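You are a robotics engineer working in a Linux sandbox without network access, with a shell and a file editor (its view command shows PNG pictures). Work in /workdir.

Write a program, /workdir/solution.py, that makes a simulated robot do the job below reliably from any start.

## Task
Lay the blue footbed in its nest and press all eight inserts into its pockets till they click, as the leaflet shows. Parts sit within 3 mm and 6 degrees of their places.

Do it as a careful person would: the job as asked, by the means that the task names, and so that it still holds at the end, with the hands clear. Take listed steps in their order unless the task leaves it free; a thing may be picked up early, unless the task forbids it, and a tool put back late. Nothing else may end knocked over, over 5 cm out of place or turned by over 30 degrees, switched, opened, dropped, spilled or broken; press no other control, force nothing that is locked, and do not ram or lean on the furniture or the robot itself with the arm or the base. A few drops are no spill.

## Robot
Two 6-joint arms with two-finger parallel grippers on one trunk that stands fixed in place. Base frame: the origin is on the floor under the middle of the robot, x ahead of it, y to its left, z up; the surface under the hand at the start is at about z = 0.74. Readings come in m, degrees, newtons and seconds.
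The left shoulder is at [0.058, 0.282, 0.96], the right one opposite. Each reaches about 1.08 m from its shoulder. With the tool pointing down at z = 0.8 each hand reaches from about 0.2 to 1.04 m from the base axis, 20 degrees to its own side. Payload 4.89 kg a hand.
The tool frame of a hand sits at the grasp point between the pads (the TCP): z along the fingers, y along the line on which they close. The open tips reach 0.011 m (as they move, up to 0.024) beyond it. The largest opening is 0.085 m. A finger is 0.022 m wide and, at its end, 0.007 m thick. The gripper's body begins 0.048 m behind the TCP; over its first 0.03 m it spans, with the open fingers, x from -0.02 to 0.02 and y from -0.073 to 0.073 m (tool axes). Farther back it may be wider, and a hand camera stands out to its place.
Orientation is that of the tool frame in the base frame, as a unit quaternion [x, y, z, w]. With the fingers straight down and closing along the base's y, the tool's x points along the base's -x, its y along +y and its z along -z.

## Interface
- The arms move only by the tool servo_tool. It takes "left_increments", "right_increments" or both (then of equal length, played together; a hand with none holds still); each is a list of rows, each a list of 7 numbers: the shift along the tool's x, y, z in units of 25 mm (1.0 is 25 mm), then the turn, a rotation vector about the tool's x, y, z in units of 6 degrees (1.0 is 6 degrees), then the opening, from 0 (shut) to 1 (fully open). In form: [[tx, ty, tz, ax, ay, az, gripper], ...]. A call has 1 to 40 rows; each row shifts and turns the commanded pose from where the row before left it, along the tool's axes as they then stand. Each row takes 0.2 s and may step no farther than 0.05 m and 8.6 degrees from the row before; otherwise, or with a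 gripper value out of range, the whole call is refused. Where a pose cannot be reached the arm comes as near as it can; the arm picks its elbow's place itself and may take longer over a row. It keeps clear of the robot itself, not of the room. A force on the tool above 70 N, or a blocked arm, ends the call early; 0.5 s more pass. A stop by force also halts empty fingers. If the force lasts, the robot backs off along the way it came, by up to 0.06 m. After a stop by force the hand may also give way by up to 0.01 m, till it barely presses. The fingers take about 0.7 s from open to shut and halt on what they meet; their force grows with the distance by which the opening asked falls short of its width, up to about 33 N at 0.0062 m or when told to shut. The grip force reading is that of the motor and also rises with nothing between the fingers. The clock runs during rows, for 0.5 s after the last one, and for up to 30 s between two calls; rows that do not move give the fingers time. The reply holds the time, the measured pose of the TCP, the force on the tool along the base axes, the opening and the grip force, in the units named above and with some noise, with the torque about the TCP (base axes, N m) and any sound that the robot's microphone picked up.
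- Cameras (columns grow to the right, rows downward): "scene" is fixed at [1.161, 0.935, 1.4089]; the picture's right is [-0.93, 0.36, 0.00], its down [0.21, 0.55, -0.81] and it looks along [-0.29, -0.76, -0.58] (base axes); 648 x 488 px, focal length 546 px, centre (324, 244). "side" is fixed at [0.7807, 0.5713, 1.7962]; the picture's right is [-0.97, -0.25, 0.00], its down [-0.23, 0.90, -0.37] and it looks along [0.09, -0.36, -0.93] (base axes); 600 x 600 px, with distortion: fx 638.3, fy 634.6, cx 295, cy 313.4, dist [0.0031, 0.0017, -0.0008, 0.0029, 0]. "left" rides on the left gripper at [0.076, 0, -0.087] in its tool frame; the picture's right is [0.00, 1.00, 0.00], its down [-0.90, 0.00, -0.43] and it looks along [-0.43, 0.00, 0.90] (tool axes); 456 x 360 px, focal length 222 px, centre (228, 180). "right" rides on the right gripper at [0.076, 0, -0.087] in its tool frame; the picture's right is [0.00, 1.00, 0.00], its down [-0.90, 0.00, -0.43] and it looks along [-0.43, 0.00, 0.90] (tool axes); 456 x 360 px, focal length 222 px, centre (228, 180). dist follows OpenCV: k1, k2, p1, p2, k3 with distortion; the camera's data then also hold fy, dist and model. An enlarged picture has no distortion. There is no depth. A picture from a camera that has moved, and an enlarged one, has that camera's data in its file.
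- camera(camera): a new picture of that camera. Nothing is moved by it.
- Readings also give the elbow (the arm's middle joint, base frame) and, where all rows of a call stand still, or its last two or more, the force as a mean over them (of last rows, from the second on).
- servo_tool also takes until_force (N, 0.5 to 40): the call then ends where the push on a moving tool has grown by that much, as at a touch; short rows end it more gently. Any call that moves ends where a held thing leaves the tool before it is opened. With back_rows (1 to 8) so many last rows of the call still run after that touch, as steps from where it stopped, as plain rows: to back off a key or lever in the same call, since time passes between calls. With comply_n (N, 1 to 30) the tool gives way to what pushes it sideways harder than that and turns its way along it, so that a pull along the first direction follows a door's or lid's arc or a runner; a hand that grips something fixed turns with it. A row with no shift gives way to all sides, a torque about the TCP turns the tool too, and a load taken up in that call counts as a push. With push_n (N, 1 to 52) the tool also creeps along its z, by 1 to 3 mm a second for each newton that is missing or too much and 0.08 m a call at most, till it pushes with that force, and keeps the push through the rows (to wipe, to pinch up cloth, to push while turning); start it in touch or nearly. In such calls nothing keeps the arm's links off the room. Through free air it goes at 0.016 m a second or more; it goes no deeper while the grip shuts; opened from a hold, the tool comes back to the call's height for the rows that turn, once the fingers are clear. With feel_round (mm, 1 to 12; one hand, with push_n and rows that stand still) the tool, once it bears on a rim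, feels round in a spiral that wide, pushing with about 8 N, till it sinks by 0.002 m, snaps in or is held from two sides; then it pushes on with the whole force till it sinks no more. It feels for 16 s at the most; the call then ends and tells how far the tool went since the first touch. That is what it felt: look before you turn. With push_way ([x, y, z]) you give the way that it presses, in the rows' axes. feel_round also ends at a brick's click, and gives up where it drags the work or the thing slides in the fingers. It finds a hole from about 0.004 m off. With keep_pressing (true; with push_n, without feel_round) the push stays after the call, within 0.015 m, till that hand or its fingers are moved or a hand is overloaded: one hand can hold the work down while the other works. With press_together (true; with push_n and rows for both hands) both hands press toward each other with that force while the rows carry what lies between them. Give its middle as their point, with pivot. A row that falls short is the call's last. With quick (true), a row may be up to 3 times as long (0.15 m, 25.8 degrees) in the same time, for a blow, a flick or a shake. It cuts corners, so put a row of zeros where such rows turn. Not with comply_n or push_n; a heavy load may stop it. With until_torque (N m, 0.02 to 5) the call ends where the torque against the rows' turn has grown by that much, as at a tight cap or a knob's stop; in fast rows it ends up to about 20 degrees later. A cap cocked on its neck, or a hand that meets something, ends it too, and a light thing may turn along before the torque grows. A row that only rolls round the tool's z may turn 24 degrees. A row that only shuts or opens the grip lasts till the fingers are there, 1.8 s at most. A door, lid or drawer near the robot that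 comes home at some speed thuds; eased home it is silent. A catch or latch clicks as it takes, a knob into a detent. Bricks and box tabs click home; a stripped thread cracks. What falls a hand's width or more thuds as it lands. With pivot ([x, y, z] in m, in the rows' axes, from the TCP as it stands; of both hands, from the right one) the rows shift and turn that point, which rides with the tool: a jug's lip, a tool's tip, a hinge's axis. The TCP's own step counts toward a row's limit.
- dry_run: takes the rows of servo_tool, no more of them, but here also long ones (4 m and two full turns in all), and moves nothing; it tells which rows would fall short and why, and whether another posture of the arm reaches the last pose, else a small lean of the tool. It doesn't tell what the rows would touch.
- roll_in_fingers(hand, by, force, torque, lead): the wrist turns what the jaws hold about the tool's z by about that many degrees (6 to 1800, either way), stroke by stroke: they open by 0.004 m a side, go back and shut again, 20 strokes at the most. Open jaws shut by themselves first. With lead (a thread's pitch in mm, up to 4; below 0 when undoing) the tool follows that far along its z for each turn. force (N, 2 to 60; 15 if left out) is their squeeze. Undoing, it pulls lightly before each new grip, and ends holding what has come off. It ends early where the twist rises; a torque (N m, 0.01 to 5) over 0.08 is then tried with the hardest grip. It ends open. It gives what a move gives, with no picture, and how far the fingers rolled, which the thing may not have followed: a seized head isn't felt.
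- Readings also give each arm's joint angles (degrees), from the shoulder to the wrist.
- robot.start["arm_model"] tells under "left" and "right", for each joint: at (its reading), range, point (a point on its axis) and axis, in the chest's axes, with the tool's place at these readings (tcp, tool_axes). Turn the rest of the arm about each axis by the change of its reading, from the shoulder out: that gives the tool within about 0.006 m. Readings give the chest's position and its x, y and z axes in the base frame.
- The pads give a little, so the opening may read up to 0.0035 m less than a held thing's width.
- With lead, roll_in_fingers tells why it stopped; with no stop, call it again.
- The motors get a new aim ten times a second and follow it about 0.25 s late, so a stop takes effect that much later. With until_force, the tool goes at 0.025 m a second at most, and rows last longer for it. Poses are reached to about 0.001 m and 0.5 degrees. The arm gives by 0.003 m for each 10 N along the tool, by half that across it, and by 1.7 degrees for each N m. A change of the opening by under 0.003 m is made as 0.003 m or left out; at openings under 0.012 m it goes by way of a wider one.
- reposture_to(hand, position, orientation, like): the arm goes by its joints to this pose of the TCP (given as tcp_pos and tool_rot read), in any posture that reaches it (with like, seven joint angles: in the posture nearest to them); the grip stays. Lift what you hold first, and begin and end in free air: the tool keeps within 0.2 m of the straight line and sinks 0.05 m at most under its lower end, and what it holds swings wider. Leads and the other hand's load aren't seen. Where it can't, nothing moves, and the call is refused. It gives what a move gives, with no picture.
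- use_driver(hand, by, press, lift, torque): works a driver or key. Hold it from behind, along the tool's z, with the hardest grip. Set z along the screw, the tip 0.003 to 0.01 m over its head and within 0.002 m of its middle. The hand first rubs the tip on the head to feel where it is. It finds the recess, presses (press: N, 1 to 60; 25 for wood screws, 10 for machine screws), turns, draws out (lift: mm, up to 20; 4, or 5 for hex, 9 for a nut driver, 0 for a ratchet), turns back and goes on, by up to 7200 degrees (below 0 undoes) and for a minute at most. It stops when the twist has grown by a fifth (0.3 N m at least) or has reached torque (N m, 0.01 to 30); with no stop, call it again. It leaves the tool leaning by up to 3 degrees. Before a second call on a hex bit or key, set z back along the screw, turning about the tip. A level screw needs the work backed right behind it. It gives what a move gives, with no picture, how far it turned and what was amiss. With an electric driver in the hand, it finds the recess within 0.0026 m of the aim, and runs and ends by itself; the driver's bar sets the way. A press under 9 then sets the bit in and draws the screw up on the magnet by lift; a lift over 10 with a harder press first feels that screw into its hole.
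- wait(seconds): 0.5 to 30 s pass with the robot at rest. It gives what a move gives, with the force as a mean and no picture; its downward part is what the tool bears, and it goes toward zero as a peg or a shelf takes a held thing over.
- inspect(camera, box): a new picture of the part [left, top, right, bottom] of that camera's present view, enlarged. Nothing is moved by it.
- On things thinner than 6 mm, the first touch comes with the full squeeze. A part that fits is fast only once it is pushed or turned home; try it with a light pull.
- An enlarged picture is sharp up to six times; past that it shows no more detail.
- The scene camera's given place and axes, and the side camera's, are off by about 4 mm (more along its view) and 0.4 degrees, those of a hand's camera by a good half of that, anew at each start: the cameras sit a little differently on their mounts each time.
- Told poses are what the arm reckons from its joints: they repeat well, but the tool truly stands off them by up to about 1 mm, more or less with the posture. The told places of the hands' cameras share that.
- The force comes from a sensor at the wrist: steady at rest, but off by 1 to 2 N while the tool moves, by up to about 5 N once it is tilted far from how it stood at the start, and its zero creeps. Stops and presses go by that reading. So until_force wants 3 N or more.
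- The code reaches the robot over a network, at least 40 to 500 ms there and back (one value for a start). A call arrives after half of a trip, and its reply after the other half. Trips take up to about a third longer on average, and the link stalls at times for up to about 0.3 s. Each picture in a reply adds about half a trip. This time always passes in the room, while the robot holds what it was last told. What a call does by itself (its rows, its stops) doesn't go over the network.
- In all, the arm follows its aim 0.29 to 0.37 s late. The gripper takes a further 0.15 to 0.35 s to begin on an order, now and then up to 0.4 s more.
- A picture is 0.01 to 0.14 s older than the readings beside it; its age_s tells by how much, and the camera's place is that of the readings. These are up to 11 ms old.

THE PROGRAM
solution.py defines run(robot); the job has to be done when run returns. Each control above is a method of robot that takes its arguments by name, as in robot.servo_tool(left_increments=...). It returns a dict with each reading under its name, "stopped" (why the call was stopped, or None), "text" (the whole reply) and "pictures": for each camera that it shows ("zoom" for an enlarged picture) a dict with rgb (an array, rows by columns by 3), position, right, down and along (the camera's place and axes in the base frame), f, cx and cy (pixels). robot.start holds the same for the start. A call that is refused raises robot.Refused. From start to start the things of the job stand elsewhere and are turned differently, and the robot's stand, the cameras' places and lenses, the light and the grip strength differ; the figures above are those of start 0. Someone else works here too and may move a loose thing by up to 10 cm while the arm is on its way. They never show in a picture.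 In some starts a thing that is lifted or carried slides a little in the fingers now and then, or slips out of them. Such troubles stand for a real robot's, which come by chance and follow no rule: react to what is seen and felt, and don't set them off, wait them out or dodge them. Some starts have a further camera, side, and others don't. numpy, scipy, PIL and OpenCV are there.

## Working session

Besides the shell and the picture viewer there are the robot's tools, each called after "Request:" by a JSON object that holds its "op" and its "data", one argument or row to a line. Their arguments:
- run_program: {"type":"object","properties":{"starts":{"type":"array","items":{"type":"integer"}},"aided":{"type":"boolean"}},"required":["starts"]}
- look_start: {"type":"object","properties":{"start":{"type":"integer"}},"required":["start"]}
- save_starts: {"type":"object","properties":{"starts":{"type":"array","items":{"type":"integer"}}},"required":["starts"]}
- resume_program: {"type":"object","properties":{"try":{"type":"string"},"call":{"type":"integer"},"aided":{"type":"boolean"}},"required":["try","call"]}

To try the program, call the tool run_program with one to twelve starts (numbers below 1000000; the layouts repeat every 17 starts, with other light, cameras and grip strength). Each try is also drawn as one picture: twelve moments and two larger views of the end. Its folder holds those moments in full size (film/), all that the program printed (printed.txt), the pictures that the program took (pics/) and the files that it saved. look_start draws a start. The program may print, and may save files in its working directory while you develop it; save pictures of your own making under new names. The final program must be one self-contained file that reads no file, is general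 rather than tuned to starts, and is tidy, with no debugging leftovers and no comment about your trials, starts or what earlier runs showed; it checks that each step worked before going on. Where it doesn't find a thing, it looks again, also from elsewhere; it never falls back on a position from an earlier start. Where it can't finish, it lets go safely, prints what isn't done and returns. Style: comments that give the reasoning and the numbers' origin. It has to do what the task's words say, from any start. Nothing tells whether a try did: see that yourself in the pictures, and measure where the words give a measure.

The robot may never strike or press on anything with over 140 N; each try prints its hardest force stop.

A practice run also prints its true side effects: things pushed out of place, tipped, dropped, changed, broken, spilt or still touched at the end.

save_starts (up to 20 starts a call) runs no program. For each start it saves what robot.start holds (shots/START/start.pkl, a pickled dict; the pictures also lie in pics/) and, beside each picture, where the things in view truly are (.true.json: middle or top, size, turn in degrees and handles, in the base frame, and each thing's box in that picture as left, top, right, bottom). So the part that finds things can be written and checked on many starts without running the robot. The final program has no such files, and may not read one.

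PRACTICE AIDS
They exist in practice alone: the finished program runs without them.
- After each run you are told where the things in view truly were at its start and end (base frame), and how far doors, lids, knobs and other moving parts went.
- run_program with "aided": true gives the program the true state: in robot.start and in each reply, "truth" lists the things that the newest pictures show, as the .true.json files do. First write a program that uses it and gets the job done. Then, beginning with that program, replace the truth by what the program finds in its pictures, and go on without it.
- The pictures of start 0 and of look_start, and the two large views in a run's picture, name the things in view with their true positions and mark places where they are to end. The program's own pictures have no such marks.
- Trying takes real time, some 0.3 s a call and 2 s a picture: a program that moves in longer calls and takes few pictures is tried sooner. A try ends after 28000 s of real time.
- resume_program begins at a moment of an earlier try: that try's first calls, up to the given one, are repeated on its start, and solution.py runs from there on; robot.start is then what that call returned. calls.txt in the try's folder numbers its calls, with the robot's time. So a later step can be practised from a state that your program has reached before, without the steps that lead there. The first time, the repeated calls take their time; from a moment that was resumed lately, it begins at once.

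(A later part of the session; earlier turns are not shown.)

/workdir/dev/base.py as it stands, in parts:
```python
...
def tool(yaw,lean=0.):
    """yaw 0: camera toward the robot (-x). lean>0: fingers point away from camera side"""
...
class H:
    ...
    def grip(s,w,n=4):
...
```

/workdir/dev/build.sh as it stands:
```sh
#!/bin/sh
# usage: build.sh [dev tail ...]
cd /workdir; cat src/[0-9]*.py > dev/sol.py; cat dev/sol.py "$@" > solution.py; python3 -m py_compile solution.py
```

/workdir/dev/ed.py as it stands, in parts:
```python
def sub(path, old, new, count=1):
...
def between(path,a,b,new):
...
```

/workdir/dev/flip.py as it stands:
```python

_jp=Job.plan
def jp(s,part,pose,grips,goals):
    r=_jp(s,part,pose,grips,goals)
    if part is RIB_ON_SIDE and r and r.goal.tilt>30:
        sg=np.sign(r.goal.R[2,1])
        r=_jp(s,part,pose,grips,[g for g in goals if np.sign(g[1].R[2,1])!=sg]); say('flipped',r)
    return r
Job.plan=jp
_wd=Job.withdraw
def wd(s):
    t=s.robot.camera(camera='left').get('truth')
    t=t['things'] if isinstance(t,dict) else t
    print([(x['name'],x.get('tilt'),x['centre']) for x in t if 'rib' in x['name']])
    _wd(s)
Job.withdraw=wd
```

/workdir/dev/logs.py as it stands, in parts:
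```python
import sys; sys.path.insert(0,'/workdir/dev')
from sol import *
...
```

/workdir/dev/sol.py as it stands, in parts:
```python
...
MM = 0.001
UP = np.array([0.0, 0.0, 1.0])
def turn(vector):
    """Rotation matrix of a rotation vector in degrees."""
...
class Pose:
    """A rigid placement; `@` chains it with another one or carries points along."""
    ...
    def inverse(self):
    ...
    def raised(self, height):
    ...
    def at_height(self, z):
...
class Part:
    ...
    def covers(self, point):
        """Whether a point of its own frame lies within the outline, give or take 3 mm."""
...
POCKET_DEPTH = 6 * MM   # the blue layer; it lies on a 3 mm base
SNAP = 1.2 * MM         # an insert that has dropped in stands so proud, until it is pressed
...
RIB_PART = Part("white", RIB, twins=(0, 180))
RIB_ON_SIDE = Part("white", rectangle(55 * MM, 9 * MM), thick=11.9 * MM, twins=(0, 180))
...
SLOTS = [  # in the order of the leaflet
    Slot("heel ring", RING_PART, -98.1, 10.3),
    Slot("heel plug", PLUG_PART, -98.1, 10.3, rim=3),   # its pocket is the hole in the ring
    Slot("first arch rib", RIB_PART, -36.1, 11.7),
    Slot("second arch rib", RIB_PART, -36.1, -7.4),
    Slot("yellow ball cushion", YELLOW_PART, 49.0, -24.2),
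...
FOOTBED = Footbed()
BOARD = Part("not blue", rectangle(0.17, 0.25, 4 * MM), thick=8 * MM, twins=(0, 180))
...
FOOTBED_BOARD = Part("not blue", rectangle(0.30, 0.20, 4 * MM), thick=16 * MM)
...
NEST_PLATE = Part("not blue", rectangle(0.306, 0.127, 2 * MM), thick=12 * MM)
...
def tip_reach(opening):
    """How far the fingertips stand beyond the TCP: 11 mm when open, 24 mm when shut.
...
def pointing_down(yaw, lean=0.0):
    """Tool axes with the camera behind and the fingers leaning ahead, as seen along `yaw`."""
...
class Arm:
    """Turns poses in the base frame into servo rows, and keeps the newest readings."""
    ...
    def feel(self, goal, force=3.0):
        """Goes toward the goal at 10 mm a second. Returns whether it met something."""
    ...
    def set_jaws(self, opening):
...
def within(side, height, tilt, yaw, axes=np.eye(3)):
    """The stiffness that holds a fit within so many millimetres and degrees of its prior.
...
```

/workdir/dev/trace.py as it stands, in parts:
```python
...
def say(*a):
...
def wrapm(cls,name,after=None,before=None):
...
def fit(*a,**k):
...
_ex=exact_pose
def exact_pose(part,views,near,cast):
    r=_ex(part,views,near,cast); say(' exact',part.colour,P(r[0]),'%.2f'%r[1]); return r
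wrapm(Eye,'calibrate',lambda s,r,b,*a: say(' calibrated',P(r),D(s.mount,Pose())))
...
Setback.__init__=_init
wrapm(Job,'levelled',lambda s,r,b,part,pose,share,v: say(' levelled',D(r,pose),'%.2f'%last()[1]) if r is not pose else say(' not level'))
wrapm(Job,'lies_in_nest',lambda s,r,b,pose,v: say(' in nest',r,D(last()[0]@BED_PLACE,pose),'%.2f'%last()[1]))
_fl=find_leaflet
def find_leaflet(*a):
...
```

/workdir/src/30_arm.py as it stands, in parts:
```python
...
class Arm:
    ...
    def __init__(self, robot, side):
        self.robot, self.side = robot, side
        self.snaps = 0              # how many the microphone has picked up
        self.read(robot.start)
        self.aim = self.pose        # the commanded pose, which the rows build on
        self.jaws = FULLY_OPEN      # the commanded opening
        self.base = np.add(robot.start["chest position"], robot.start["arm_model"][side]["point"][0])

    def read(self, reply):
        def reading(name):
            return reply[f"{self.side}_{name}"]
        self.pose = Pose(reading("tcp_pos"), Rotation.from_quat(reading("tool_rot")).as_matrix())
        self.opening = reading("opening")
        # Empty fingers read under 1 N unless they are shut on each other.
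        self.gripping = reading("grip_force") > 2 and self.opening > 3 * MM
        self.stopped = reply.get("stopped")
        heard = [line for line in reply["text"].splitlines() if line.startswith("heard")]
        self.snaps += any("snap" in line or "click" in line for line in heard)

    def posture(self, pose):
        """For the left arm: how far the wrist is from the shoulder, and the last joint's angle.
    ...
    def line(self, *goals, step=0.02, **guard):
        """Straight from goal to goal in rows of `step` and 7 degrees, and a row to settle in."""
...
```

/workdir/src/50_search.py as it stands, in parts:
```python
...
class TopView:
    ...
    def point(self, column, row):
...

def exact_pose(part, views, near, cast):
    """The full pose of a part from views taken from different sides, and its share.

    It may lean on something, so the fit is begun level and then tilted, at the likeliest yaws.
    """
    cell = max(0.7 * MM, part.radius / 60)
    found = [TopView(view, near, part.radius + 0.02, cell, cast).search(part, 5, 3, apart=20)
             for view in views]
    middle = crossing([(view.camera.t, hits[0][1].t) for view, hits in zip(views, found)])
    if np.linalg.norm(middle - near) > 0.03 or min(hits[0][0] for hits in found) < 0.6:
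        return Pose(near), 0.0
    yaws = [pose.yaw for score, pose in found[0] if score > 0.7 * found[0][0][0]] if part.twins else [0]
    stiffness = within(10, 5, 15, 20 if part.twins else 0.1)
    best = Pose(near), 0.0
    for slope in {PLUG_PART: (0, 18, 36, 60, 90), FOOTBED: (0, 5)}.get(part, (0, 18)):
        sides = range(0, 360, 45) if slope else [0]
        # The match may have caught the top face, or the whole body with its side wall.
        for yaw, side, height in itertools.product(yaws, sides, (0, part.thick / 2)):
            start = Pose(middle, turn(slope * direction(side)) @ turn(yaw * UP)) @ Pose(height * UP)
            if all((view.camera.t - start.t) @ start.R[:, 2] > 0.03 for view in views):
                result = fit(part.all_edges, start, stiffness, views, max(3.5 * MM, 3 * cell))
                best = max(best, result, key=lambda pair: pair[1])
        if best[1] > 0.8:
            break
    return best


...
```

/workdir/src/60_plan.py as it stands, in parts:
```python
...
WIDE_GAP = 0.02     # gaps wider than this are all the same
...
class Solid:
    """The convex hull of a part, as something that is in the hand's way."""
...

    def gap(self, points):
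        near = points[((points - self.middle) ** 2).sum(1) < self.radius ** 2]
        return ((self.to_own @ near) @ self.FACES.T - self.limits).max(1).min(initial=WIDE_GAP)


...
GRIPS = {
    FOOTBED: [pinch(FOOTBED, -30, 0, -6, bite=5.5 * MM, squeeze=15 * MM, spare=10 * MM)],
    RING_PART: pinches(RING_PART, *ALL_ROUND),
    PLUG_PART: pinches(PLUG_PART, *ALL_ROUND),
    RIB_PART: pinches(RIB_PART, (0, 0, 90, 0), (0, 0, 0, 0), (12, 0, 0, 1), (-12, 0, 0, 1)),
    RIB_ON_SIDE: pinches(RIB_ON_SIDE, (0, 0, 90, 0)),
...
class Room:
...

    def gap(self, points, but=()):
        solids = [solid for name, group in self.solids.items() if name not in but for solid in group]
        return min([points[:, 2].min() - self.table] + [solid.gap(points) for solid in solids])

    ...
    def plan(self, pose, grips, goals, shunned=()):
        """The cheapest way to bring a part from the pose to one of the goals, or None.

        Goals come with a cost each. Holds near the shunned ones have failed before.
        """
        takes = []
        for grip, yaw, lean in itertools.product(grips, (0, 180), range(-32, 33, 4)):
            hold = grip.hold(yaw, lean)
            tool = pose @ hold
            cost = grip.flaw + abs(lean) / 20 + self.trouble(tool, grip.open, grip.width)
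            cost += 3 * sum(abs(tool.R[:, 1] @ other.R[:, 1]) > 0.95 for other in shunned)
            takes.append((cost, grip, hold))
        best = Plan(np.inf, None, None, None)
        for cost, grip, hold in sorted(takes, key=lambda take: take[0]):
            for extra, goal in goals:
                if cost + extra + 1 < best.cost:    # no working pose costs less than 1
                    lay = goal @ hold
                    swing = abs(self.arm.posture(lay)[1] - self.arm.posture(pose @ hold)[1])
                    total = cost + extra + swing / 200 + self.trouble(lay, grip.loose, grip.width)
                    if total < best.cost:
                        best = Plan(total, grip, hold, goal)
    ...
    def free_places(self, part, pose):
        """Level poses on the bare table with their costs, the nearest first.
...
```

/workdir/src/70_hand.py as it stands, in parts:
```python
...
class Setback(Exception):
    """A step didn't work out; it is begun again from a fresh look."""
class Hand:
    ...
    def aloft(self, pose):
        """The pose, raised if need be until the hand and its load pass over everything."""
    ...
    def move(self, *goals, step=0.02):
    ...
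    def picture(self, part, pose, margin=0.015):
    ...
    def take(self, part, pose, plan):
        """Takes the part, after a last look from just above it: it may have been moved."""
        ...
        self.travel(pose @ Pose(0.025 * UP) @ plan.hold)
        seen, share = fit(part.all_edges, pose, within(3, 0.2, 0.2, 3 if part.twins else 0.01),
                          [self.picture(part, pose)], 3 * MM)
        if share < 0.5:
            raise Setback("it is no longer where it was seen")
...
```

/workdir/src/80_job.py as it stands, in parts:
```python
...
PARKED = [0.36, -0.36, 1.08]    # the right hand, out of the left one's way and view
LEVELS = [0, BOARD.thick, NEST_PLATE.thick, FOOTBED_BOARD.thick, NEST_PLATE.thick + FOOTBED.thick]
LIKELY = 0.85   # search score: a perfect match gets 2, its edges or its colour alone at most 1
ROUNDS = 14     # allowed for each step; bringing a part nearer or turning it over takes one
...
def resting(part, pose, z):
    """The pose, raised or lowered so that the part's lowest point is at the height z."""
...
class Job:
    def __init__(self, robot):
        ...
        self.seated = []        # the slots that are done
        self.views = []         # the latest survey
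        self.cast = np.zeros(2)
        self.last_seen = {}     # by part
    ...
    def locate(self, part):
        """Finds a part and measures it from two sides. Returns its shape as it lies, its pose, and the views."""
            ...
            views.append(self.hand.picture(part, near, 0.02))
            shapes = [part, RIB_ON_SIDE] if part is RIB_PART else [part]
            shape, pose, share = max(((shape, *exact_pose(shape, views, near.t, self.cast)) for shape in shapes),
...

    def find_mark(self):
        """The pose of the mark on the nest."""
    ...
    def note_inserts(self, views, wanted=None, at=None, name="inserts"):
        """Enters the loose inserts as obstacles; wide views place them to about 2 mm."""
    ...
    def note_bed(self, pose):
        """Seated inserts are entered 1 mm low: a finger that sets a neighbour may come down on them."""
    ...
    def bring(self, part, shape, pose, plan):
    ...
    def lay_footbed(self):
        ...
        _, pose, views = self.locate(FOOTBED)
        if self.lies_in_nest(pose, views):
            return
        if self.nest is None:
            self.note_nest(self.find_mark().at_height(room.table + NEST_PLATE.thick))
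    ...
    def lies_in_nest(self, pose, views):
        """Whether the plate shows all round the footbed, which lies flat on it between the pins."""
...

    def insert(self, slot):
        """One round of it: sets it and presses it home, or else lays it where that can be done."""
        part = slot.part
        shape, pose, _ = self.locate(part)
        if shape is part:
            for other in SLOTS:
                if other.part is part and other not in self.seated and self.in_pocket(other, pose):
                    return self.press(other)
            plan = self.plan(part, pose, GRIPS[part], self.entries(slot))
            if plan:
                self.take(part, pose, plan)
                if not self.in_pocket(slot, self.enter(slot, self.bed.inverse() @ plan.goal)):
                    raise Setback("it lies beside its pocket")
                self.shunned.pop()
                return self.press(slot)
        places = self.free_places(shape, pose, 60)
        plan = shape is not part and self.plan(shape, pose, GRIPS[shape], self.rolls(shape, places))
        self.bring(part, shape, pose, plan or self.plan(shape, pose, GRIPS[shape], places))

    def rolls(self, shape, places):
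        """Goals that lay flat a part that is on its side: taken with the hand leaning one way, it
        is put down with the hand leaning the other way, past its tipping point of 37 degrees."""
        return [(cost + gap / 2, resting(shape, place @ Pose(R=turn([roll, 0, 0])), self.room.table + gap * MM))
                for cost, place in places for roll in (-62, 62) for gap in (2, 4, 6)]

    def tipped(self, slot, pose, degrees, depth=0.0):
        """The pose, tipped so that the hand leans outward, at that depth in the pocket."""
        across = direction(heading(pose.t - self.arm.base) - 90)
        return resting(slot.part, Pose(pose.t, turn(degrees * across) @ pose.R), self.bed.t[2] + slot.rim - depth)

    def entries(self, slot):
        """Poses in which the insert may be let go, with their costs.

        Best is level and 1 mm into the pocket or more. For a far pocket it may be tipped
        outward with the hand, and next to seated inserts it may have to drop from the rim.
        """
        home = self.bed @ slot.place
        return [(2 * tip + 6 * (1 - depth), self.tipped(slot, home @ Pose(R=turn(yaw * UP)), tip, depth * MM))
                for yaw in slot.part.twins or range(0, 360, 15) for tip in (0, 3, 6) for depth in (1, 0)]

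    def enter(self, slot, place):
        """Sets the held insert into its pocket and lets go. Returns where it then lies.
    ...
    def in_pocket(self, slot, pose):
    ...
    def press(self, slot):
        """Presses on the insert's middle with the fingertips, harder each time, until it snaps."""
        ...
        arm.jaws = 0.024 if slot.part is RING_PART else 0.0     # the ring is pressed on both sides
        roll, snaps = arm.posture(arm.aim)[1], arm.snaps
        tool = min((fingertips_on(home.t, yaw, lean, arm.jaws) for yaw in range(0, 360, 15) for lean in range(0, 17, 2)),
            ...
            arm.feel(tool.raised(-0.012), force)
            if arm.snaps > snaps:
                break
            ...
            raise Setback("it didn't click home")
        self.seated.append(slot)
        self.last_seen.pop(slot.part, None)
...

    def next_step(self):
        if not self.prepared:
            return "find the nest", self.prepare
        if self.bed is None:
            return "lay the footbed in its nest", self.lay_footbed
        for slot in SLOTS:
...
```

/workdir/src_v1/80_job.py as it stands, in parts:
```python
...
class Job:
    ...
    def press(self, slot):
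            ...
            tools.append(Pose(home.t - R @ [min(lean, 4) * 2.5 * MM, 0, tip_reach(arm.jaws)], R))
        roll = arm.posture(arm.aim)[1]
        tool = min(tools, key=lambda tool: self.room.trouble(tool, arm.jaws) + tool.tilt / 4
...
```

```bash
cd /workdir/dev && cat > /tmp/e.py <<'E'
import sys; sys.path.insert(0,'/workdir/dev')
from ed import *
# sounds
sub('30_arm.py','''        self.snaps = 0              # how many the microphone has picked up
''','''        self.sounds = set()         # what the microphone has picked up, until it is dealt with
''')
sub('30_arm.py','''        heard = [line for line in reply["text"].splitlines() if line.startswith("heard")]
        self.snaps += any("snap" in line or "click" in line for line in heard)
''','''        for line in reply["text"].splitlines():
            if line.startswith("heard"):
                self.sounds.update(line.replace(",", " ").split()[1:])

    def heard(self, *sounds):
        """Whether one of the sounds has come since this was last asked."""
        came = self.sounds.intersection(sounds)
        self.sounds -= came
        return bool(came)
''')
sub('50_search.py','def exact_pose(part, views, near, cast):','def exact_pose(part, edges, views, near, cast):')
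sub('50_search.py','result = fit(part.all_edges, start,','result = fit(edges, start,')
sub('60_plan.py','''        return ((self.to_own @ near) @ self.FACES.T - self.limits).max(1).min(initial=WIDE_GAP)
''','''        return self.distances(near).max(1).min(initial=WIDE_GAP)

    def distances(self, points):
        return (self.to_own @ points) @ self.FACES.T - self.limits

    def side_toward(self, point):
        """The outward direction of the side that faces the point."""
        return self.FACES[self.distances(point)[:-2].argmax()] @ self.to_own.R
''')
sub('60_plan.py','''        Goals come with a cost each. Holds near the shunned ones have failed before.
''','''        Goals come with a cost each. Holds near the shunned ones have failed before. As a last
        resort the fingertips may bear on what is around the part: in a pocket it stands only 3 mm out.
''')
sub('60_plan.py','''            cost = grip.flaw + abs(lean) / 20 + self.trouble(tool, grip.open, grip.width)
''','''            trouble = self.trouble(tool, grip.open, grip.width)
            if trouble > 10 and abs(lean) < 5:
                trouble = min(trouble, 10 + self.trouble(tool.raised(3 * MM), grip.open, grip.width))
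            cost = grip.flaw + abs(lean) / 20 + trouble
''')
sub('60_plan.py','''    def gap(self, points, but=()):
        solids = [solid for name, group in self.solids.items() if name not in but for solid in group]
''','''    def gap(self, points):
        solids = itertools.chain(*self.solids.values())
''')
sub('70_hand.py','''        seen, share = fit(part.all_edges, pose, within(3, 0.2, 0.2, 3 if part.twins else 0.01),
                          [self.picture(part, pose)], 3 * MM)
''','''        view = self.picture(part, pose)
        for edges in (part.all_edges, part.edges):  # a pocket hides the foot
            seen, share = fit(edges, pose, within(3, 0.2, 0.2, 3 if part.twins else 0.01), [view], 3 * MM)
            if share > 0.55:
                break
''')
sub('80_job.py','''LEVELS = [0, BOARD.thick, NEST_PLATE.thick, FOOTBED_BOARD.thick, NEST_PLATE.thick + FOOTBED.thick]
''','''# Heights over the table on which things lie flat.
FOOTBED_LEVELS = [0, BOARD.thick, NEST_PLATE.thick, FOOTBED_BOARD.thick]
INSERT_LEVELS = [0, BOARD.thick, NEST_PLATE.thick, NEST_PLATE.thick + FOOTBED.thick - POCKET_DEPTH,
                 NEST_PLATE.thick + FOOTBED.thick]
''')
sub('80_job.py','''        self.views = []         # the latest survey
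''','''        self.clicked = set()    # the slots whose inserts were heard to snap
        self.stubborn = None    # the slot that has just been pressed in vain
        self.upended = None     # a rib that isn't right side up: where it lies, which way its top faces
        self.doubts = 0         # looks in a row that haven't found the footbed in its nest
        self.views = []         # the latest survey
''')
between('80_job.py','            shapes = [part, RIB_ON_SIDE]','    def find_mark','''            guesses = [(part, part.all_edges)]
            if part is RIB_PART:
                guesses.append((RIB_ON_SIDE, RIB_ON_SIDE.all_edges))
            if self.over_bed(near):
                guesses.append((part, part.edges))  # a pocket hides the foot
            shape, edges, pose, share = max(((*guess, *exact_pose(*guess, views, near.t, self.cast))
                                             for guess in guesses), key=lambda result: result[3])
            # An empty pocket has an insert's outline, too, but doesn't stand over the footbed.
            lowest = self.bed.t[2] + 1.5 * MM if self.over_bed(pose) else self.room.table + 5 * MM
            if share > 0.55 and lowest < pose.t[2] < self.room.table + 0.05:
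                self.last_seen[part] = pose = self.levelled(shape, edges, pose, share, views)
                self.note_inserts([around], shape, pose)
                return shape, pose, views
        raise Setback("it can't be found")

    def over_bed(self, pose):
        return self.bed is not None and FOOTBED.covers(self.bed.inverse() @ pose.t)

    def levelled(self, part, edges, pose, share, views):
        """Most parts lie flat on something of known height; two views tell it only to a millimetre."""
        most_tilt, levels = (2, FOOTBED_LEVELS) if part is FOOTBED else (6, INSERT_LEVELS)
        if pose.tilt < most_tilt:
            flat, agrees = fit(edges, Pose.flat(pose.t, pose.yaw), within(1, 1, 0.01, 1), views, 2 * MM)
            if agrees > share - 0.1:
                top = min(self.room.table + part.thick + np.array(levels), key=lambda z: abs(z - flat.t[2]))
                return flat.at_height(top) if abs(top - flat.t[2]) < 2.5 * MM else flat
        return pose

''')
sub('80_job.py','''        if self.lies_in_nest(pose, views):
            return
''','''        self.doubts = 0 if self.lies_in_nest(pose, views) else self.doubts + 1
        if not self.doubts:
            return
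        if self.seated and self.doubts < 4:     # squeezing it would pop the inserts out
            raise Setback("it doesn't seem to lie in its nest")
''')
between('80_job.py','    def insert(self, slot):','    def tipped','''    def insert(self, slot):
        """One round of it: sets it and presses it home, or else lays it so that this can be done."""
        part = slot.part
        shape, pose, _ = self.locate(part)
        top = self.top_of(shape, pose)
        stubborn, self.stubborn = self.stubborn, None
        upright = top[2] > 0
        if upright:
            for other in SLOTS:
                if other.part is part and other not in (*self.seated, stubborn) and self.in_pocket(other, pose):
                    return self.press(other)
            plan = self.plan(part, pose, GRIPS[part], self.entries(slot))
            if plan:
                self.take(part, pose, plan)
                self.clicked.discard(slot)
                if not self.in_pocket(slot, self.enter(slot, self.bed.inverse() @ plan.goal)):
                    raise Setback("it lies beside its pocket")
                self.shunned.pop()
                return self.press(slot)
        places = self.free_places(shape, pose, 60)
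        plan = not upright and self.plan(shape, pose, GRIPS[shape], self.rolls(shape, places, top))
        self.bring(part, shape, pose, plan or self.plan(shape, pose, GRIPS[shape], places))
        laid = self.last_seen[part]
        self.upended = None if upright else (laid.t, laid.R @ top)

    def top_of(self, shape, pose):
        """Which way the insert's top faces, in the frame of its pose.

        A rib looks the same on both faces, but clicks only right side up. Unless better is known,
        one that lies flat counts as right, and one on its side as having rolled off the board.
        """
        way = UP
        if self.upended and shape.colour == "white" and np.linalg.norm(pose.t - self.upended[0]) < 0.025:
            way = self.upended[1]
        elif shape is RIB_ON_SIDE and "board" in self.room.solids:
            way = self.room.solids["board"][0].side_toward(pose.t)
        axis = np.array([0.0, 1.0, 0.0]) if shape is RIB_ON_SIDE else UP
        return axis if way @ pose.R @ axis >= 0 else -axis

    def rolls(self, shape, places, top):
        """Goals that turn a rib's top a quarter turn upward: taken with the hand leaning one way,
        it is put down with the hand leaning the other way, past its tipping point of 37 or 53 degrees."""
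        return [(cost + gap / 2, resting(shape, place @ Pose(R=turn([roll, 0, 0])), self.room.table + gap * MM))
                for cost, place in places for roll in (-64, 64) if roll * top[1] >= 0 for gap in (2, 4, 6)]

''')
sub('80_job.py','roll, snaps = arm.posture(arm.aim)[1], arm.snaps','roll = arm.posture(arm.aim)[1]')
between('80_job.py','            if arm.snaps > snaps:','        self.seated.append(slot)','''            if arm.heard("snap", "click"):
                self.clicked.add(slot)
                break
        proud = arm.pose.t[2] - tool.t[2]
        self.hand.move(self.hand.aloft(tool))
        if slot not in self.clicked:
            self.stubborn = slot
            if slot.part is RIB_PART and proud < SNAP / 2:  # it went down with nothing to snap past
                self.upended = home.t, -UP
            raise Setback("it didn't click")
        if abs(proud) > 1.25 * SNAP:
            raise Setback("it isn't down in its pocket")
        self.upended = None
''')
sub('80_job.py','''    def next_step(self):
''','''    def next_step(self):
        if self.arm.heard("pop"):   # an insert has come loose, so all are pressed again
            self.seated.clear()
            self.note_bed(None)
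''')
T='/workdir/dev/trace.py'
sub(T,'''def exact_pose(part,views,near,cast):
    r=_ex(part,views,near,cast)''','''def exact_pose(part,edges,views,near,cast):
    r=_ex(part,edges,views,near,cast)''')
sub(T,'lambda s,r,b,part,pose,share,v:','lambda s,r,b,part,e,pose,share,v:')
sub(T,"_fl=find_leaflet","wrapm(Job,'top_of',lambda s,r,b,shape,pose: say(' top',r,np.round(pose.R@r,2)) if r[2]<1 else None)\n_fl=find_leaflet")
open('/workdir/dev/flip.py','w').write('''
_st=Solid.side_toward
Solid.side_toward=lambda s,p:-_st(s,p)
_wd=Job.withdraw
def wd(s):
    t=s.robot.camera(camera='left').get('truth')
    t=t['things'] if isinstance(t,dict) else t
    print([(x['name'],x.get('tilt'),x['centre']) for x in t if 'rib' in x['name']])
    _wd(s)
Job.withdraw=wd
''')
E
python3 /tmp/e.py && ./build.sh dev/trace.py dev/flip.py; grep -n "but=" ../src/*
```

```text
(no output)
```

Request:
{"op": "run_program", "data": {
  "starts": [8,16],
  "aided": true
}}

```text
start 8: the program ran to its end; ended at 1425 s after 591 calls; force stops 0; side effects: none; picture: runs/017_start8/film.png
truly, at the start (base frame, m): footbed nest middle [0.843, 0.211, 0.751], turned -65.0 degrees; blue footbed middle [1.119, 0.366, 0.76], turned -63.0 degrees; heel ring middle [0.669, -0.03, 0.752], turned -136.0 degrees; arch rib middle [0.628, 0.16, 0.744], turned 120.0 degrees; arch rib middle [0.766, 0.082, 0.746], turned 112.0 degrees; green ball cushion middle [0.769, -0.134, 0.752], turned -128.0 degrees; yellow ball cushion middle [0.781, -0.022, 0.752], turned -142.0 degrees; purple toe cushion middle [0.719, -0.082, 0.752], turned -131.0 degrees; pink toe cushion middle [0.864, -0.05, 0.752], turned 80.0 degrees; heel plug middle [0.661, 0.023, 0.754], turned 128.0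 degrees; yellow cloth middle [0.621, -0.237, 0.756], its own corners [[0.586, -0.209, 0.759], [0.526, -0.306, 0.741], [0.622, -0.171, 0.751], [0.695, -0.212, 0.745]], 23% lying open; cushion board middle [0.735, -0.036, 0.744], turned -136.0 degrees
truly, at the end (base frame, m): footbed nest middle [0.843, 0.211, 0.751], turned -65.0 degrees; blue footbed middle [0.844, 0.211, 0.756], turned -66.0 degrees; heel ring middle [0.813, 0.304, 0.76], turned -110.0 degrees; arch rib middle [0.84, 0.248, 0.76], turned 114.0 degrees; arch rib middle [0.84, 0.249, 0.769], turned 114.0 degrees; green ball cushion middle [0.769, -0.134, 0.752], turned -128.0 degrees; yellow ball cushion middle [0.781, -0.022, 0.752], turned -142.0 degrees; purple toe cushion middle [0.719, -0.082, 0.752], turned -131.0 degrees; pink toe cushion middle [0.864, -0.05, 0.752], turned 80.0 degrees; heel plug middle [0.813, 0.304, 0.761], turned 157.0 degrees; cushion board middle [0.735, -0.036, 0.744], turned -136.0 degrees; yellow cloth middle [0.621, -0.237, 0.756], its own corners [[0.586, -0.209, 0.759], [0.526, -0.306, 0.741], [0.622, -0.171, 0.751], [0.695, -0.212, 0.745]], 23% lying open
To press in the heel ring: it is no longer where it was seen.
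To press in the first arch rib: it didn't click.
To press in the first arch rib: it can't be brought down to its pocket.
To press in the first arch rib: it can't be brought down to its pocket.
To press in the first arch rib: it can't be brought down to its pocket.
To press in the first arch rib: it can't be brought down to its pocket.
To press in the first arch rib: it can't be brought down to its pocket.
To press in the first arch rib: it can't be brought down to its pocket.
To press in the first arch rib: the move was cut short (stopped in row 4 (left hand): the held thing left the tool; the commanded pose is now the measured one).
To press in the first arch rib: it can't be brought down to its pocket.
To press in the first arch rib: it isn't down in its pocket.
To press in the first arch rib: there is no way to take it.
To press in the first arch rib: it lies beside its pocket.
To press in the first arch rib: it can't be found.
[('arch rib', 0, [0.84, 0.248, 0.76]), ('arch rib', 180, [0.84, 0.249, 0.769])]
Could not press in the first arch rib. Inserts not pressed in: first arch rib, second arch rib, yellow ball cushion, green ball cushion, pink toe cushion, purple toe cushion.

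start 16: the program ran to its end; ended at 929 s after 398 calls; force stops 0; side effects: none; picture: runs/017_start16/film.png
truly, at the start (base frame, m): footbed nest middle [0.897, 0.234, 0.751], turned -47.0 degrees; blue footbed middle [1.103, 0.36, 0.76], turned -32.0 degrees; heel ring middle [0.888, -0.038, 0.744], turned 61.0 degrees; arch rib middle [0.737, 0.096, 0.746], turned -40.0 degrees; arch rib middle [0.618, 0.033, 0.751], turned 156.0 degrees; green ball cushion middle [0.767, -0.134, 0.752], turned -127.0 degrees; yellow ball cushion middle [0.764, -0.037, 0.752], turned -114.0 degrees; purple toe cushion middle [0.716, -0.083, 0.752], turned -130.0 degrees; pink toe cushion middle [0.827, -0.074, 0.752], turned -144.0 degrees; heel plug middle [0.741, 0.011, 0.754], turned 76.0 degrees; yellow cloth middle [0.621, -0.237, 0.756], its own corners [[0.586, -0.209, 0.759], [0.526, -0.306, 0.741], [0.622, -0.171, 0.751], [0.695, -0.212, 0.745]], 23% lying open; cushion board middle [0.73, -0.037, 0.744], turned -135.0 degrees
truly, at the end (base frame, m): footbed nest middle [0.864, 0.145, 0.751], turned -48.0 degrees; blue footbed middle [0.865, 0.145, 0.756], turned -48.0 degrees; heel ring middle [0.807, 0.225, 0.76], turned 72.0 degrees; arch rib middle [0.836, 0.167, 0.759], turned -48.0 degrees; arch rib middle [0.85, 0.18, 0.76], turned 132.0 degrees; green ball cushion middle [0.767, -0.134, 0.752], turned -127.0 degrees; yellow ball cushion middle [0.764, -0.037, 0.752], turned -114.0 degrees; purple toe cushion middle [0.716, -0.083, 0.752], turned -130.0 degrees; pink toe cushion middle [0.827, -0.074, 0.752], turned -144.0 degrees; heel plug middle [0.807, 0.225, 0.761], turned 87.0 degrees; cushion board middle [0.73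, -0.037, 0.744], turned -135.0 degrees; yellow cloth middle [0.621, -0.237, 0.756], its own corners [[0.586, -0.209, 0.759], [0.526, -0.306, 0.741], [0.622, -0.171, 0.751], [0.695, -0.212, 0.745]], 23% lying open
To find the nest: there was nothing to touch.
To press in the second arch rib: it didn't click.
To press in the second arch rib: the move was cut short (stopped in row 4 (left hand): the held thing left the tool; the commanded pose is now the measured one).
To press in the second arch rib: the move was cut short (stopped in row 4 (left hand): the held thing left the tool; the commanded pose is now the measured one).
To press in the second arch rib: the move was cut short (stopped in row 4 (left hand): the held thing left the tool; the commanded pose is now the measured one).
To press in the second arch rib: it is no longer where it was seen.
To press in the second arch rib: the move was cut short (stopped in row 3 (left hand): the held thing left the tool; the commanded pose is now the measured one).
To press in the second arch rib: the move was cut short (stopped in row 4 (left hand): the held thing left the tool; the commanded pose is now the measured one).
To press in the second arch rib: the move was cut short (stopped in row 3 (left hand): the held thing left the tool; the commanded pose is now the measured one).
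To press in the second arch rib: the move was cut short (stopped in row 4 (left hand): the held thing left the tool; the commanded pose is now the measured one).
To press in the second arch rib: the move was cut short (stopped in row 4 (left hand): the held thing left the tool; the commanded pose is now the measured one).
To press in the second arch rib: the move was cut short (stopped in row 4 (left hand): the held thing left the tool; the commanded pose is now the measured one).
To press in the second arch rib: the move was cut short (stopped in row 4 (left hand): the held thing left the tool; the commanded pose is now the measured one).
To press in the second arch rib: the move was cut short (stopped in row 4 (left hand): the held thing left the tool; the commanded pose is now the measured one).
[('arch rib', 180, [0.836, 0.167, 0.759]), ('arch rib', 0, [0.85, 0.18, 0.76])]
Could not press in the second arch rib. Inserts not pressed in: second arch rib, yellow ball cushion, green ball cushion, pink toe cushion, purple toe cushion.
```

```bash
cd /workdir && awk '/didn.t click/{f=1} f' runs/017_start8/trace.txt | grep -v "bed d\|astray" | cut -c1-160 | head -24; echo; awk '/didn.t click/{f=1} f' runs/017_start16/trace.txt | grep -v "bed d\|astray\|blue\|in nest\|levelled\|text:\|lay the" | cut -c1-160 | head -48
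```

```text
[138 v44] !! SETBACK it didn't click
[138 v44] == lay the footbed in its nest t 337.7
[143 v46]  exact blue (843.4 211.7 760.6 y-65.7 t0.2) 0.85
[143 v46]  levelled d(0.00 -0.06 0.08 | 0.1 -0.1 0.0) 0.85
[143 v46]  in nest True d(-1.07 -0.20 -0.09 | -0.0 -0.0 0.2) 0.88
[143 v46] == press in the first arch rib t 347.9
[148 v49]  exact white (834.2 239.5 750.9 y114.4 t49.0) 0.54
[148 v49]  exact white (824.3 241.2 753.5 y114.2 t6.2) 0.58
[148 v49]  exact white (844.1 239.7 733.8 y114.4 t36.1) 0.61
[155 v53]  exact white (725.9 296.1 753.7 y0.0 t0.0) 0.00
[155 v53]  exact white (725.9 296.1 753.7 y0.0 t0.0) 0.00
[160 v56]  exact white (767.7 82.8 750.9 y111.9 t4.8) 0.53
[160 v56]  exact white (766.2 82.6 751.3 y111.8 t1.9) 0.79
[160 v56]  levelled d(0.07 -0.13 0.25 | -1.5 1.1 -0.1) 0.70
[160 v56]  top [0. 1. 0.] [-0.93 -0.37 -0.  ]
[160 v56]  plan 180 ('cost 13.2 w 55.0 bite 4.5', 'take', '(762.4 81.0 768.7 y21.7 t32.0)', 'goal', '(760.0 160.0 754.9 y111.7 t64.0)')
[164 v57]   feel 4 False d(0.14 -0.27 -0.19 | -0.1 -0.2 -0.1) F[0.2, 1.7, 0.3] op 65.3 gf 0.2
[165 v57]   jaws 50.0 F[0.3, 1.5, 0.4] op 54.1 gf 23.4 d(0.14 -0.27 -0.09 | -0.1 -0.2 -0.1)
[166 v57]  took d(0.32 -0.42 -0.02 | 0.0 -0.0 0.1) 0.75 F[0.2, 1.6, 0.0] op 54.1 gf 23.3
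[169 v57]   feel 3.0 False d(0.13 -0.05 -0.46 | 0.2 0.1 0.0) F[0.5, -1.2, 0.0] op 54.1 gf 22.9
[169 v57]   lowered short -0.45 pre [ 0.33 -0.25 -0.36] goal (760.0 160.0 753.9 y111.7 t64.0)
[170 v57]   jaws 60.0 F[0.7, -1.1, -0.3] op 60.2 gf 0.1 d(0.13 -0.05 -0.36 | 0.2 0.1 0.0)
[171 v57] == press in the first arch rib t 428.2
[176 v60]  exact white (759.9 159.7 748.0 y111.4 t2.1) 0.92

[184 v55] !! SETBACK it didn't click
[189 v57] == press in the second arch rib t 381.4
[194 v60]  exact white (835.9 162.6 753.8 y0.0 t0.0) 0.00
[194 v60]  exact white (835.9 162.6 753.8 y0.0 t0.0) 0.00
[194 v60]  exact white (835.9 162.6 753.8 y0.0 t0.0) 0.00
[203 v65]  exact white (834.5 166.9 763.0 y132.0 t0.8) 0.75
[203 v65]  exact white (832.8 168.1 768.1 y132.0 t4.3) 0.58
[203 v65]  exact white (834.5 166.9 763.0 y132.0 t0.1) 0.94
[203 v65]  top [-0. -0. -1.] [ 0. -0. -1.]
[203 v65]  plan 360 None
[203 v65]  plan 60 ('cost 14.5 w 55.8 bite 4.5', 'take', '(834.5 166.9 779.6 y42.0 t0.0)', 'goal', '(780.0 100.0 748.8 y132.0 t0.0)')
[207 v66]   feel 4 False d(-0.04 0.16 0.19 | -0.1 -0.0 0.1) F[0.2, 0.1, 0.1] op 66.4 gf 0.1
[208 v66]   jaws 50.8 F[-1.3, 0.1, 5.5] op 54.0 gf 7.4 d(0.26 0.16 2.79 | -0.1 -0.1 0.1)
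[209 v66] !! SETBACK the move was cut short (stopped in row 4 (left hand): the held thing left the tool; the commanded pose is now the measured one)
[214 v68] == press in the second arch rib t 438.4
[219 v71]  exact white (834.4 166.7 764.3 y132.2 t1.6) 0.73
[219 v71]  exact white (835.3 168.0 764.0 y131.9 t0.5) 0.53
[219 v71]  exact white (833.9 167.3 764.3 y132.1 t1.3) 0.90
[219 v71]  top [-0. -0. -1.] [-0.  0. -1.]
[219 v71]  plan 360 None
[219 v71]  plan 60 ('cost 17.5 w 55.8 bite 4.5', 'take', '(833.9 167.3 779.6 y42.0 t0.0)', 'goal', '(780.0 100.0 748.8 y132.0 t0.0)')
[223 v72]   feel 4 False d(0.54 0.29 0.10 | 0.2 0.2 -0.0) F[0.1, -0.7, -0.4] op 66.4 gf 0.2
[224 v72]   jaws 50.8 F[1.0, -0.2, 4.4] op 54.5 gf 7.8 d(0.44 -0.01 2.40 | -0.0 -0.2 -0.0)
[225 v72] !! SETBACK the move was cut short (stopped in row 4 (left hand): the held thing left the tool; the commanded pose is now the measured one)
[230 v74] == press in the second arch rib t 483.6
[235 v77]  exact white (834.5 167.0 762.7 y131.7 t0.6) 0.70
[235 v77]  exact white (833.2 166.3 763.6 y131.1 t16.7) 0.54
[235 v77]  exact white (834.6 167.0 762.6 y131.7 t0.6) 0.98
[235 v77]  top [-0. -0. -1.] [ 0. -0. -1.]
[235 v77]  plan 360 None
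[235 v77]  plan 60 ('cost 20.5 w 55.8 bite 4.5', 'take', '(834.6 167.0 779.6 y41.8 t0.0)', 'goal', '(780.0 100.0 748.8 y131.8 t0.0)')
[239 v78]   feel 4 False d(-0.64 -0.33 -0.11 | 0.1 0.0 -0.1) F[0.1, -0.9, -0.2] op 66.0 gf 0.1
[240 v78]   jaws 50.8 F[-1.3, -2.2, 4.5] op 54.0 gf 6.7 d(-0.14 -0.43 2.89 | -0.0 0.0 -0.1)
[241 v78] !! SETBACK the move was cut short (stopped in row 4 (left hand): the held thing left the tool; the commanded pose is now the measured one)
[246 v80] == press in the second arch rib t 526.7
[251 v83]  exact white (837.1 162.8 753.8 y0.0 t0.0) 0.00
[251 v83]  exact white (837.1 162.8 753.8 y0.0 t0.0) 0.00
[251 v83]  exact white (837.1 162.8 753.8 y0.0 t0.0) 0.00
[260 v88]  exact white (841.4 165.7 753.8 y0.0 t0.0) 0.00
[260 v88]  exact white (833.2 168.0 768.2 y131.9 t4.8) 0.56
[260 v88]  exact white (841.4 165.7 753.8 y0.0 t0.0) 0.00
[260 v88]  not level
[260 v88]  top [0. 1. 0.] [-0.74 -0.67 -0.08]
[260 v88]  plan 180 None
[260 v88]  plan 60 ('cost 4.2 w 55.0 bite 4.5', 'take', '(832.4 167.1 784.2 y41.9 t0.9)', 'goal', '(780.0 100.0 751.7 y131.9 t0.0)')
[262 v89] !! SETBACK it is no longer where it was seen
[267 v91] == press in the second arch rib t 576.4
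[272 v94]  exact white (835.0 166.8 763.2 y131.9 t0.2) 0.77
```

```bash
cd /workdir/dev && sed -n 182,186p ../runs/017_start16/calls.txt; cat > pinch.py <<'E'

def run(robot):
    robot.start.setdefault("chest position",[0,0,.96]); 
    robot.start.setdefault("arm_model",{"left":{"point":[[0.058,0.282,0]]}})
    arm=Arm(robot,"left"); rep={}
    def rd(r,_r=arm.read): rep.update(r); _r(r)
    arm.read=rd
    c=np.array([.8345,.1669,.7607]); R=pointing_down(42)
    def at(op,dz=0): return Pose(c+(tip_reach(op)+dz)*UP,R)
    def st(tag,op): print(tag,'z %.2f'%((arm.pose.t[2]-at(op).t[2])*1e3),'op %.1f gf %.1f'%(arm.opening*1e3,rep['left_grip_force']),rep['left_wrist_force'],(arm.stopped or '')[:60],arm.sounds)
    arm.line(arm.aim.raised(.01)); 
    for op in (.062,.07):
        arm.jaws=op; arm.line(at(op,.02)); arm.line(at(op,.008)); arm.feel(at(op,-.006)); st('touch %.3f'%op,arm.opening); arm.line(at(op,.02))
    for dz,shut in ((-.0015,0.046),(-.004,.0508),(-.004,.046),(-.007,.0508),(-.007,.046),(-.004,0),(-.01,.048)):
        arm.jaws=.06; arm.line(at(.054,.02)); arm.aim=arm.pose; arm.line(at(.054,.008)); arm.line(at(.054,dz),step=.002); st('down %.4f'%dz,.054)
        arm.set_jaws(shut); st(' shut %.3f'%shut,.054)
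        ok=arm.line(at(.054,.003),step=.002); st('  up',.054)
        if ok: ok=arm.line(at(.054,.012),step=.003); st('  up',.054)
        if ok and arm.gripping:
            print('   HELD'); arm.line(at(.054,.001),step=.002)
        else: arm.aim=arm.pose
        arm.set_jaws(.06)
    arm.line(at(.054,.05))
E
./build.sh dev/pinch.py
```

```text
182 371.6 s servo_tool
183 373.7 s servo_tool
184 375.0 s servo_tool
185 376.1 s servo_tool
186 377.6 s servo_tool
```

Request:
{"op": "resume_program", "data": {
  "try": "017_start16",
  "call": 184
}}

```text
start 16: the program ran to its end; ended at 481 s after 65 calls; force stops 0; side effects: none; picture: runs/018_start16/film.png
truly, at the start (base frame, m): footbed nest middle [0.897, 0.234, 0.751], turned -47.0 degrees; blue footbed middle [1.103, 0.36, 0.76], turned -32.0 degrees; heel ring middle [0.888, -0.038, 0.744], turned 61.0 degrees; arch rib middle [0.737, 0.096, 0.746], turned -40.0 degrees; arch rib middle [0.618, 0.033, 0.751], turned 156.0 degrees; green ball cushion middle [0.767, -0.134, 0.752], turned -127.0 degrees; yellow ball cushion middle [0.764, -0.037, 0.752], turned -114.0 degrees; purple toe cushion middle [0.716, -0.083, 0.752], turned -130.0 degrees; pink toe cushion middle [0.827, -0.074, 0.752], turned -144.0 degrees; heel plug middle [0.741, 0.011, 0.754], turned 76.0 degrees; yellow cloth middle [0.621, -0.237, 0.756], its own corners [[0.586, -0.209, 0.759], [0.526, -0.306, 0.741], [0.622, -0.171, 0.751], [0.695, -0.212, 0.745]], 23% lying open; cushion board middle [0.73, -0.037, 0.744], turned -135.0 degrees
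truly, at the end (base frame, m): footbed nest middle [0.864, 0.145, 0.751], turned -48.0 degrees; blue footbed middle [0.863, 0.145, 0.756], turned -48.0 degrees; heel ring middle [0.805, 0.224, 0.76], turned 73.0 degrees; arch rib middle [0.834, 0.167, 0.759], turned -48.0 degrees; arch rib middle [0.848, 0.179, 0.76], turned 132.0 degrees; green ball cushion middle [0.767, -0.134, 0.752], turned -127.0 degrees; yellow ball cushion middle [0.764, -0.037, 0.752], turned -114.0 degrees; purple toe cushion middle [0.716, -0.083, 0.752], turned -130.0 degrees; pink toe cushion middle [0.827, -0.074, 0.752], turned -144.0 degrees; heel plug middle [0.805, 0.224, 0.761], turned 87.0 degrees; cushion board middle [0.73, -0.037, 0.744], turned -135.0 degrees; footbed leaflet middle [1.098, -0.023, 0.873], turned -135.0 degrees; footbed board middle [1.103, 0.36, 0.748], turned -122.0 degrees; yellow cloth middle [0.621, -0.237, 0.756], its own corners [[0.586, -0.209, 0.759], [0.526, -0.306, 0.741], [0.622, -0.171, 0.751], [0.695, -0.212, 0.745]], 23% lying open
touch 0.062 z -0.14 op 62.4 gf 0.7 [0.0, -0.6, 1.1] stopped in row 8 (left hand): the force on the tool changed  set()
touch 0.070 z 0.06 op 70.4 gf 0.1 [0.0, -0.3, 0.2] stopped in row 7 (left hand): the force on the tool changed  set()
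down -0.0015 z -1.43 op 60.4 gf 0.0 [0.5, -0.4, 0.8]  set()
 shut 0.046 z 3.67 op 48.0 gf 4.3 [-1.4, -0.1, 9.7]  set()
  up z 4.17 op 47.2 gf 1.8 [0.0, -0.5, 2.8]  set()
  up z 8.57 op 46.0 gf 0.0 [0.5, -0.6, -0.7] stopped in row 3 (left hand): the held thing left the tool;  set()
down -0.0040 z -2.03 op 60.4 gf 1.1 [1.3, -0.8, 3.3]  set()
 shut 0.051 z -1.23 op 56.0 gf 12.9 [-1.1, -0.6, 6.1]  set()
  up z 2.87 op 56.0 gf 13.3 [0.2, -0.3, -1.0]  set()
  up z 12.07 op 56.0 gf 12.9 [0.4, -0.7, -1.5]  set()
   HELD
down -0.0040 z -2.13 op 60.8 gf 0.9 [0.4, -0.6, 3.7]  set()
 shut 0.046 z -1.13 op 56.0 gf 24.8 [-0.6, 0.1, 6.7]  set()
  up z 2.57 op 56.0 gf 26.0 [0.5, -0.9, -0.5]  set()
  up z 12.17 op 56.0 gf 25.6 [0.7, -0.6, -0.5]  set()
   HELD
down -0.0070 z -2.53 op 60.8 gf 1.6 [-1.7, 0.3, 7.1]  set()
 shut 0.051 z -1.73 op 56.0 gf 12.8 [-1.9, 0.3, 9.4]  set()
  up z 3.17 op 56.0 gf 11.9 [0.6, 0.7, -0.6]  set()
  up z 11.87 op 54.8 gf 9.4 [0.6, 0.0, -0.8]  set()
   HELD
down -0.0070 z -3.03 op 61.2 gf 1.6 [-1.7, 0.2, 7.9]  set()
 shut 0.046 z -1.63 op 56.0 gf 24.4 [-1.9, 0.0, 9.1]  set()
  up z 2.87 op 56.0 gf 24.9 [0.0, -0.7, -1.7]  set()
  up z 12.57 op 56.0 gf 24.8 [0.5, -0.3, -1.1]  set()
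   HELD
down -0.0040 z -2.03 op 60.4 gf 0.2 [0.0, -0.5, 4.3]  set()
 shut 0.000 z -1.23 op 56.0 gf 26.4 [-1.2, 0.2, 5.9]  set()
  up z 2.77 op 56.0 gf 26.5 [1.0, 0.2, -0.9]  set()
  up z 12.27 op 56.0 gf 25.7 [0.1, -0.2, -1.1]  set()
   HELD
down -0.0100 z -3.33 op 61.6 gf 3.5 [-2.5, -0.4, 12.1]  set()
 shut 0.048 z -1.93 op 56.0 gf 21.2 [-3.3, 0.2, 14.7]  set()
  up z 3.17 op 56.0 gf 20.7 [0.7, -0.7, -1.1]  set()
  up z 12.37 op 56.0 gf 20.1 [0.3, -0.3, -0.8]  set()
   HELD
```

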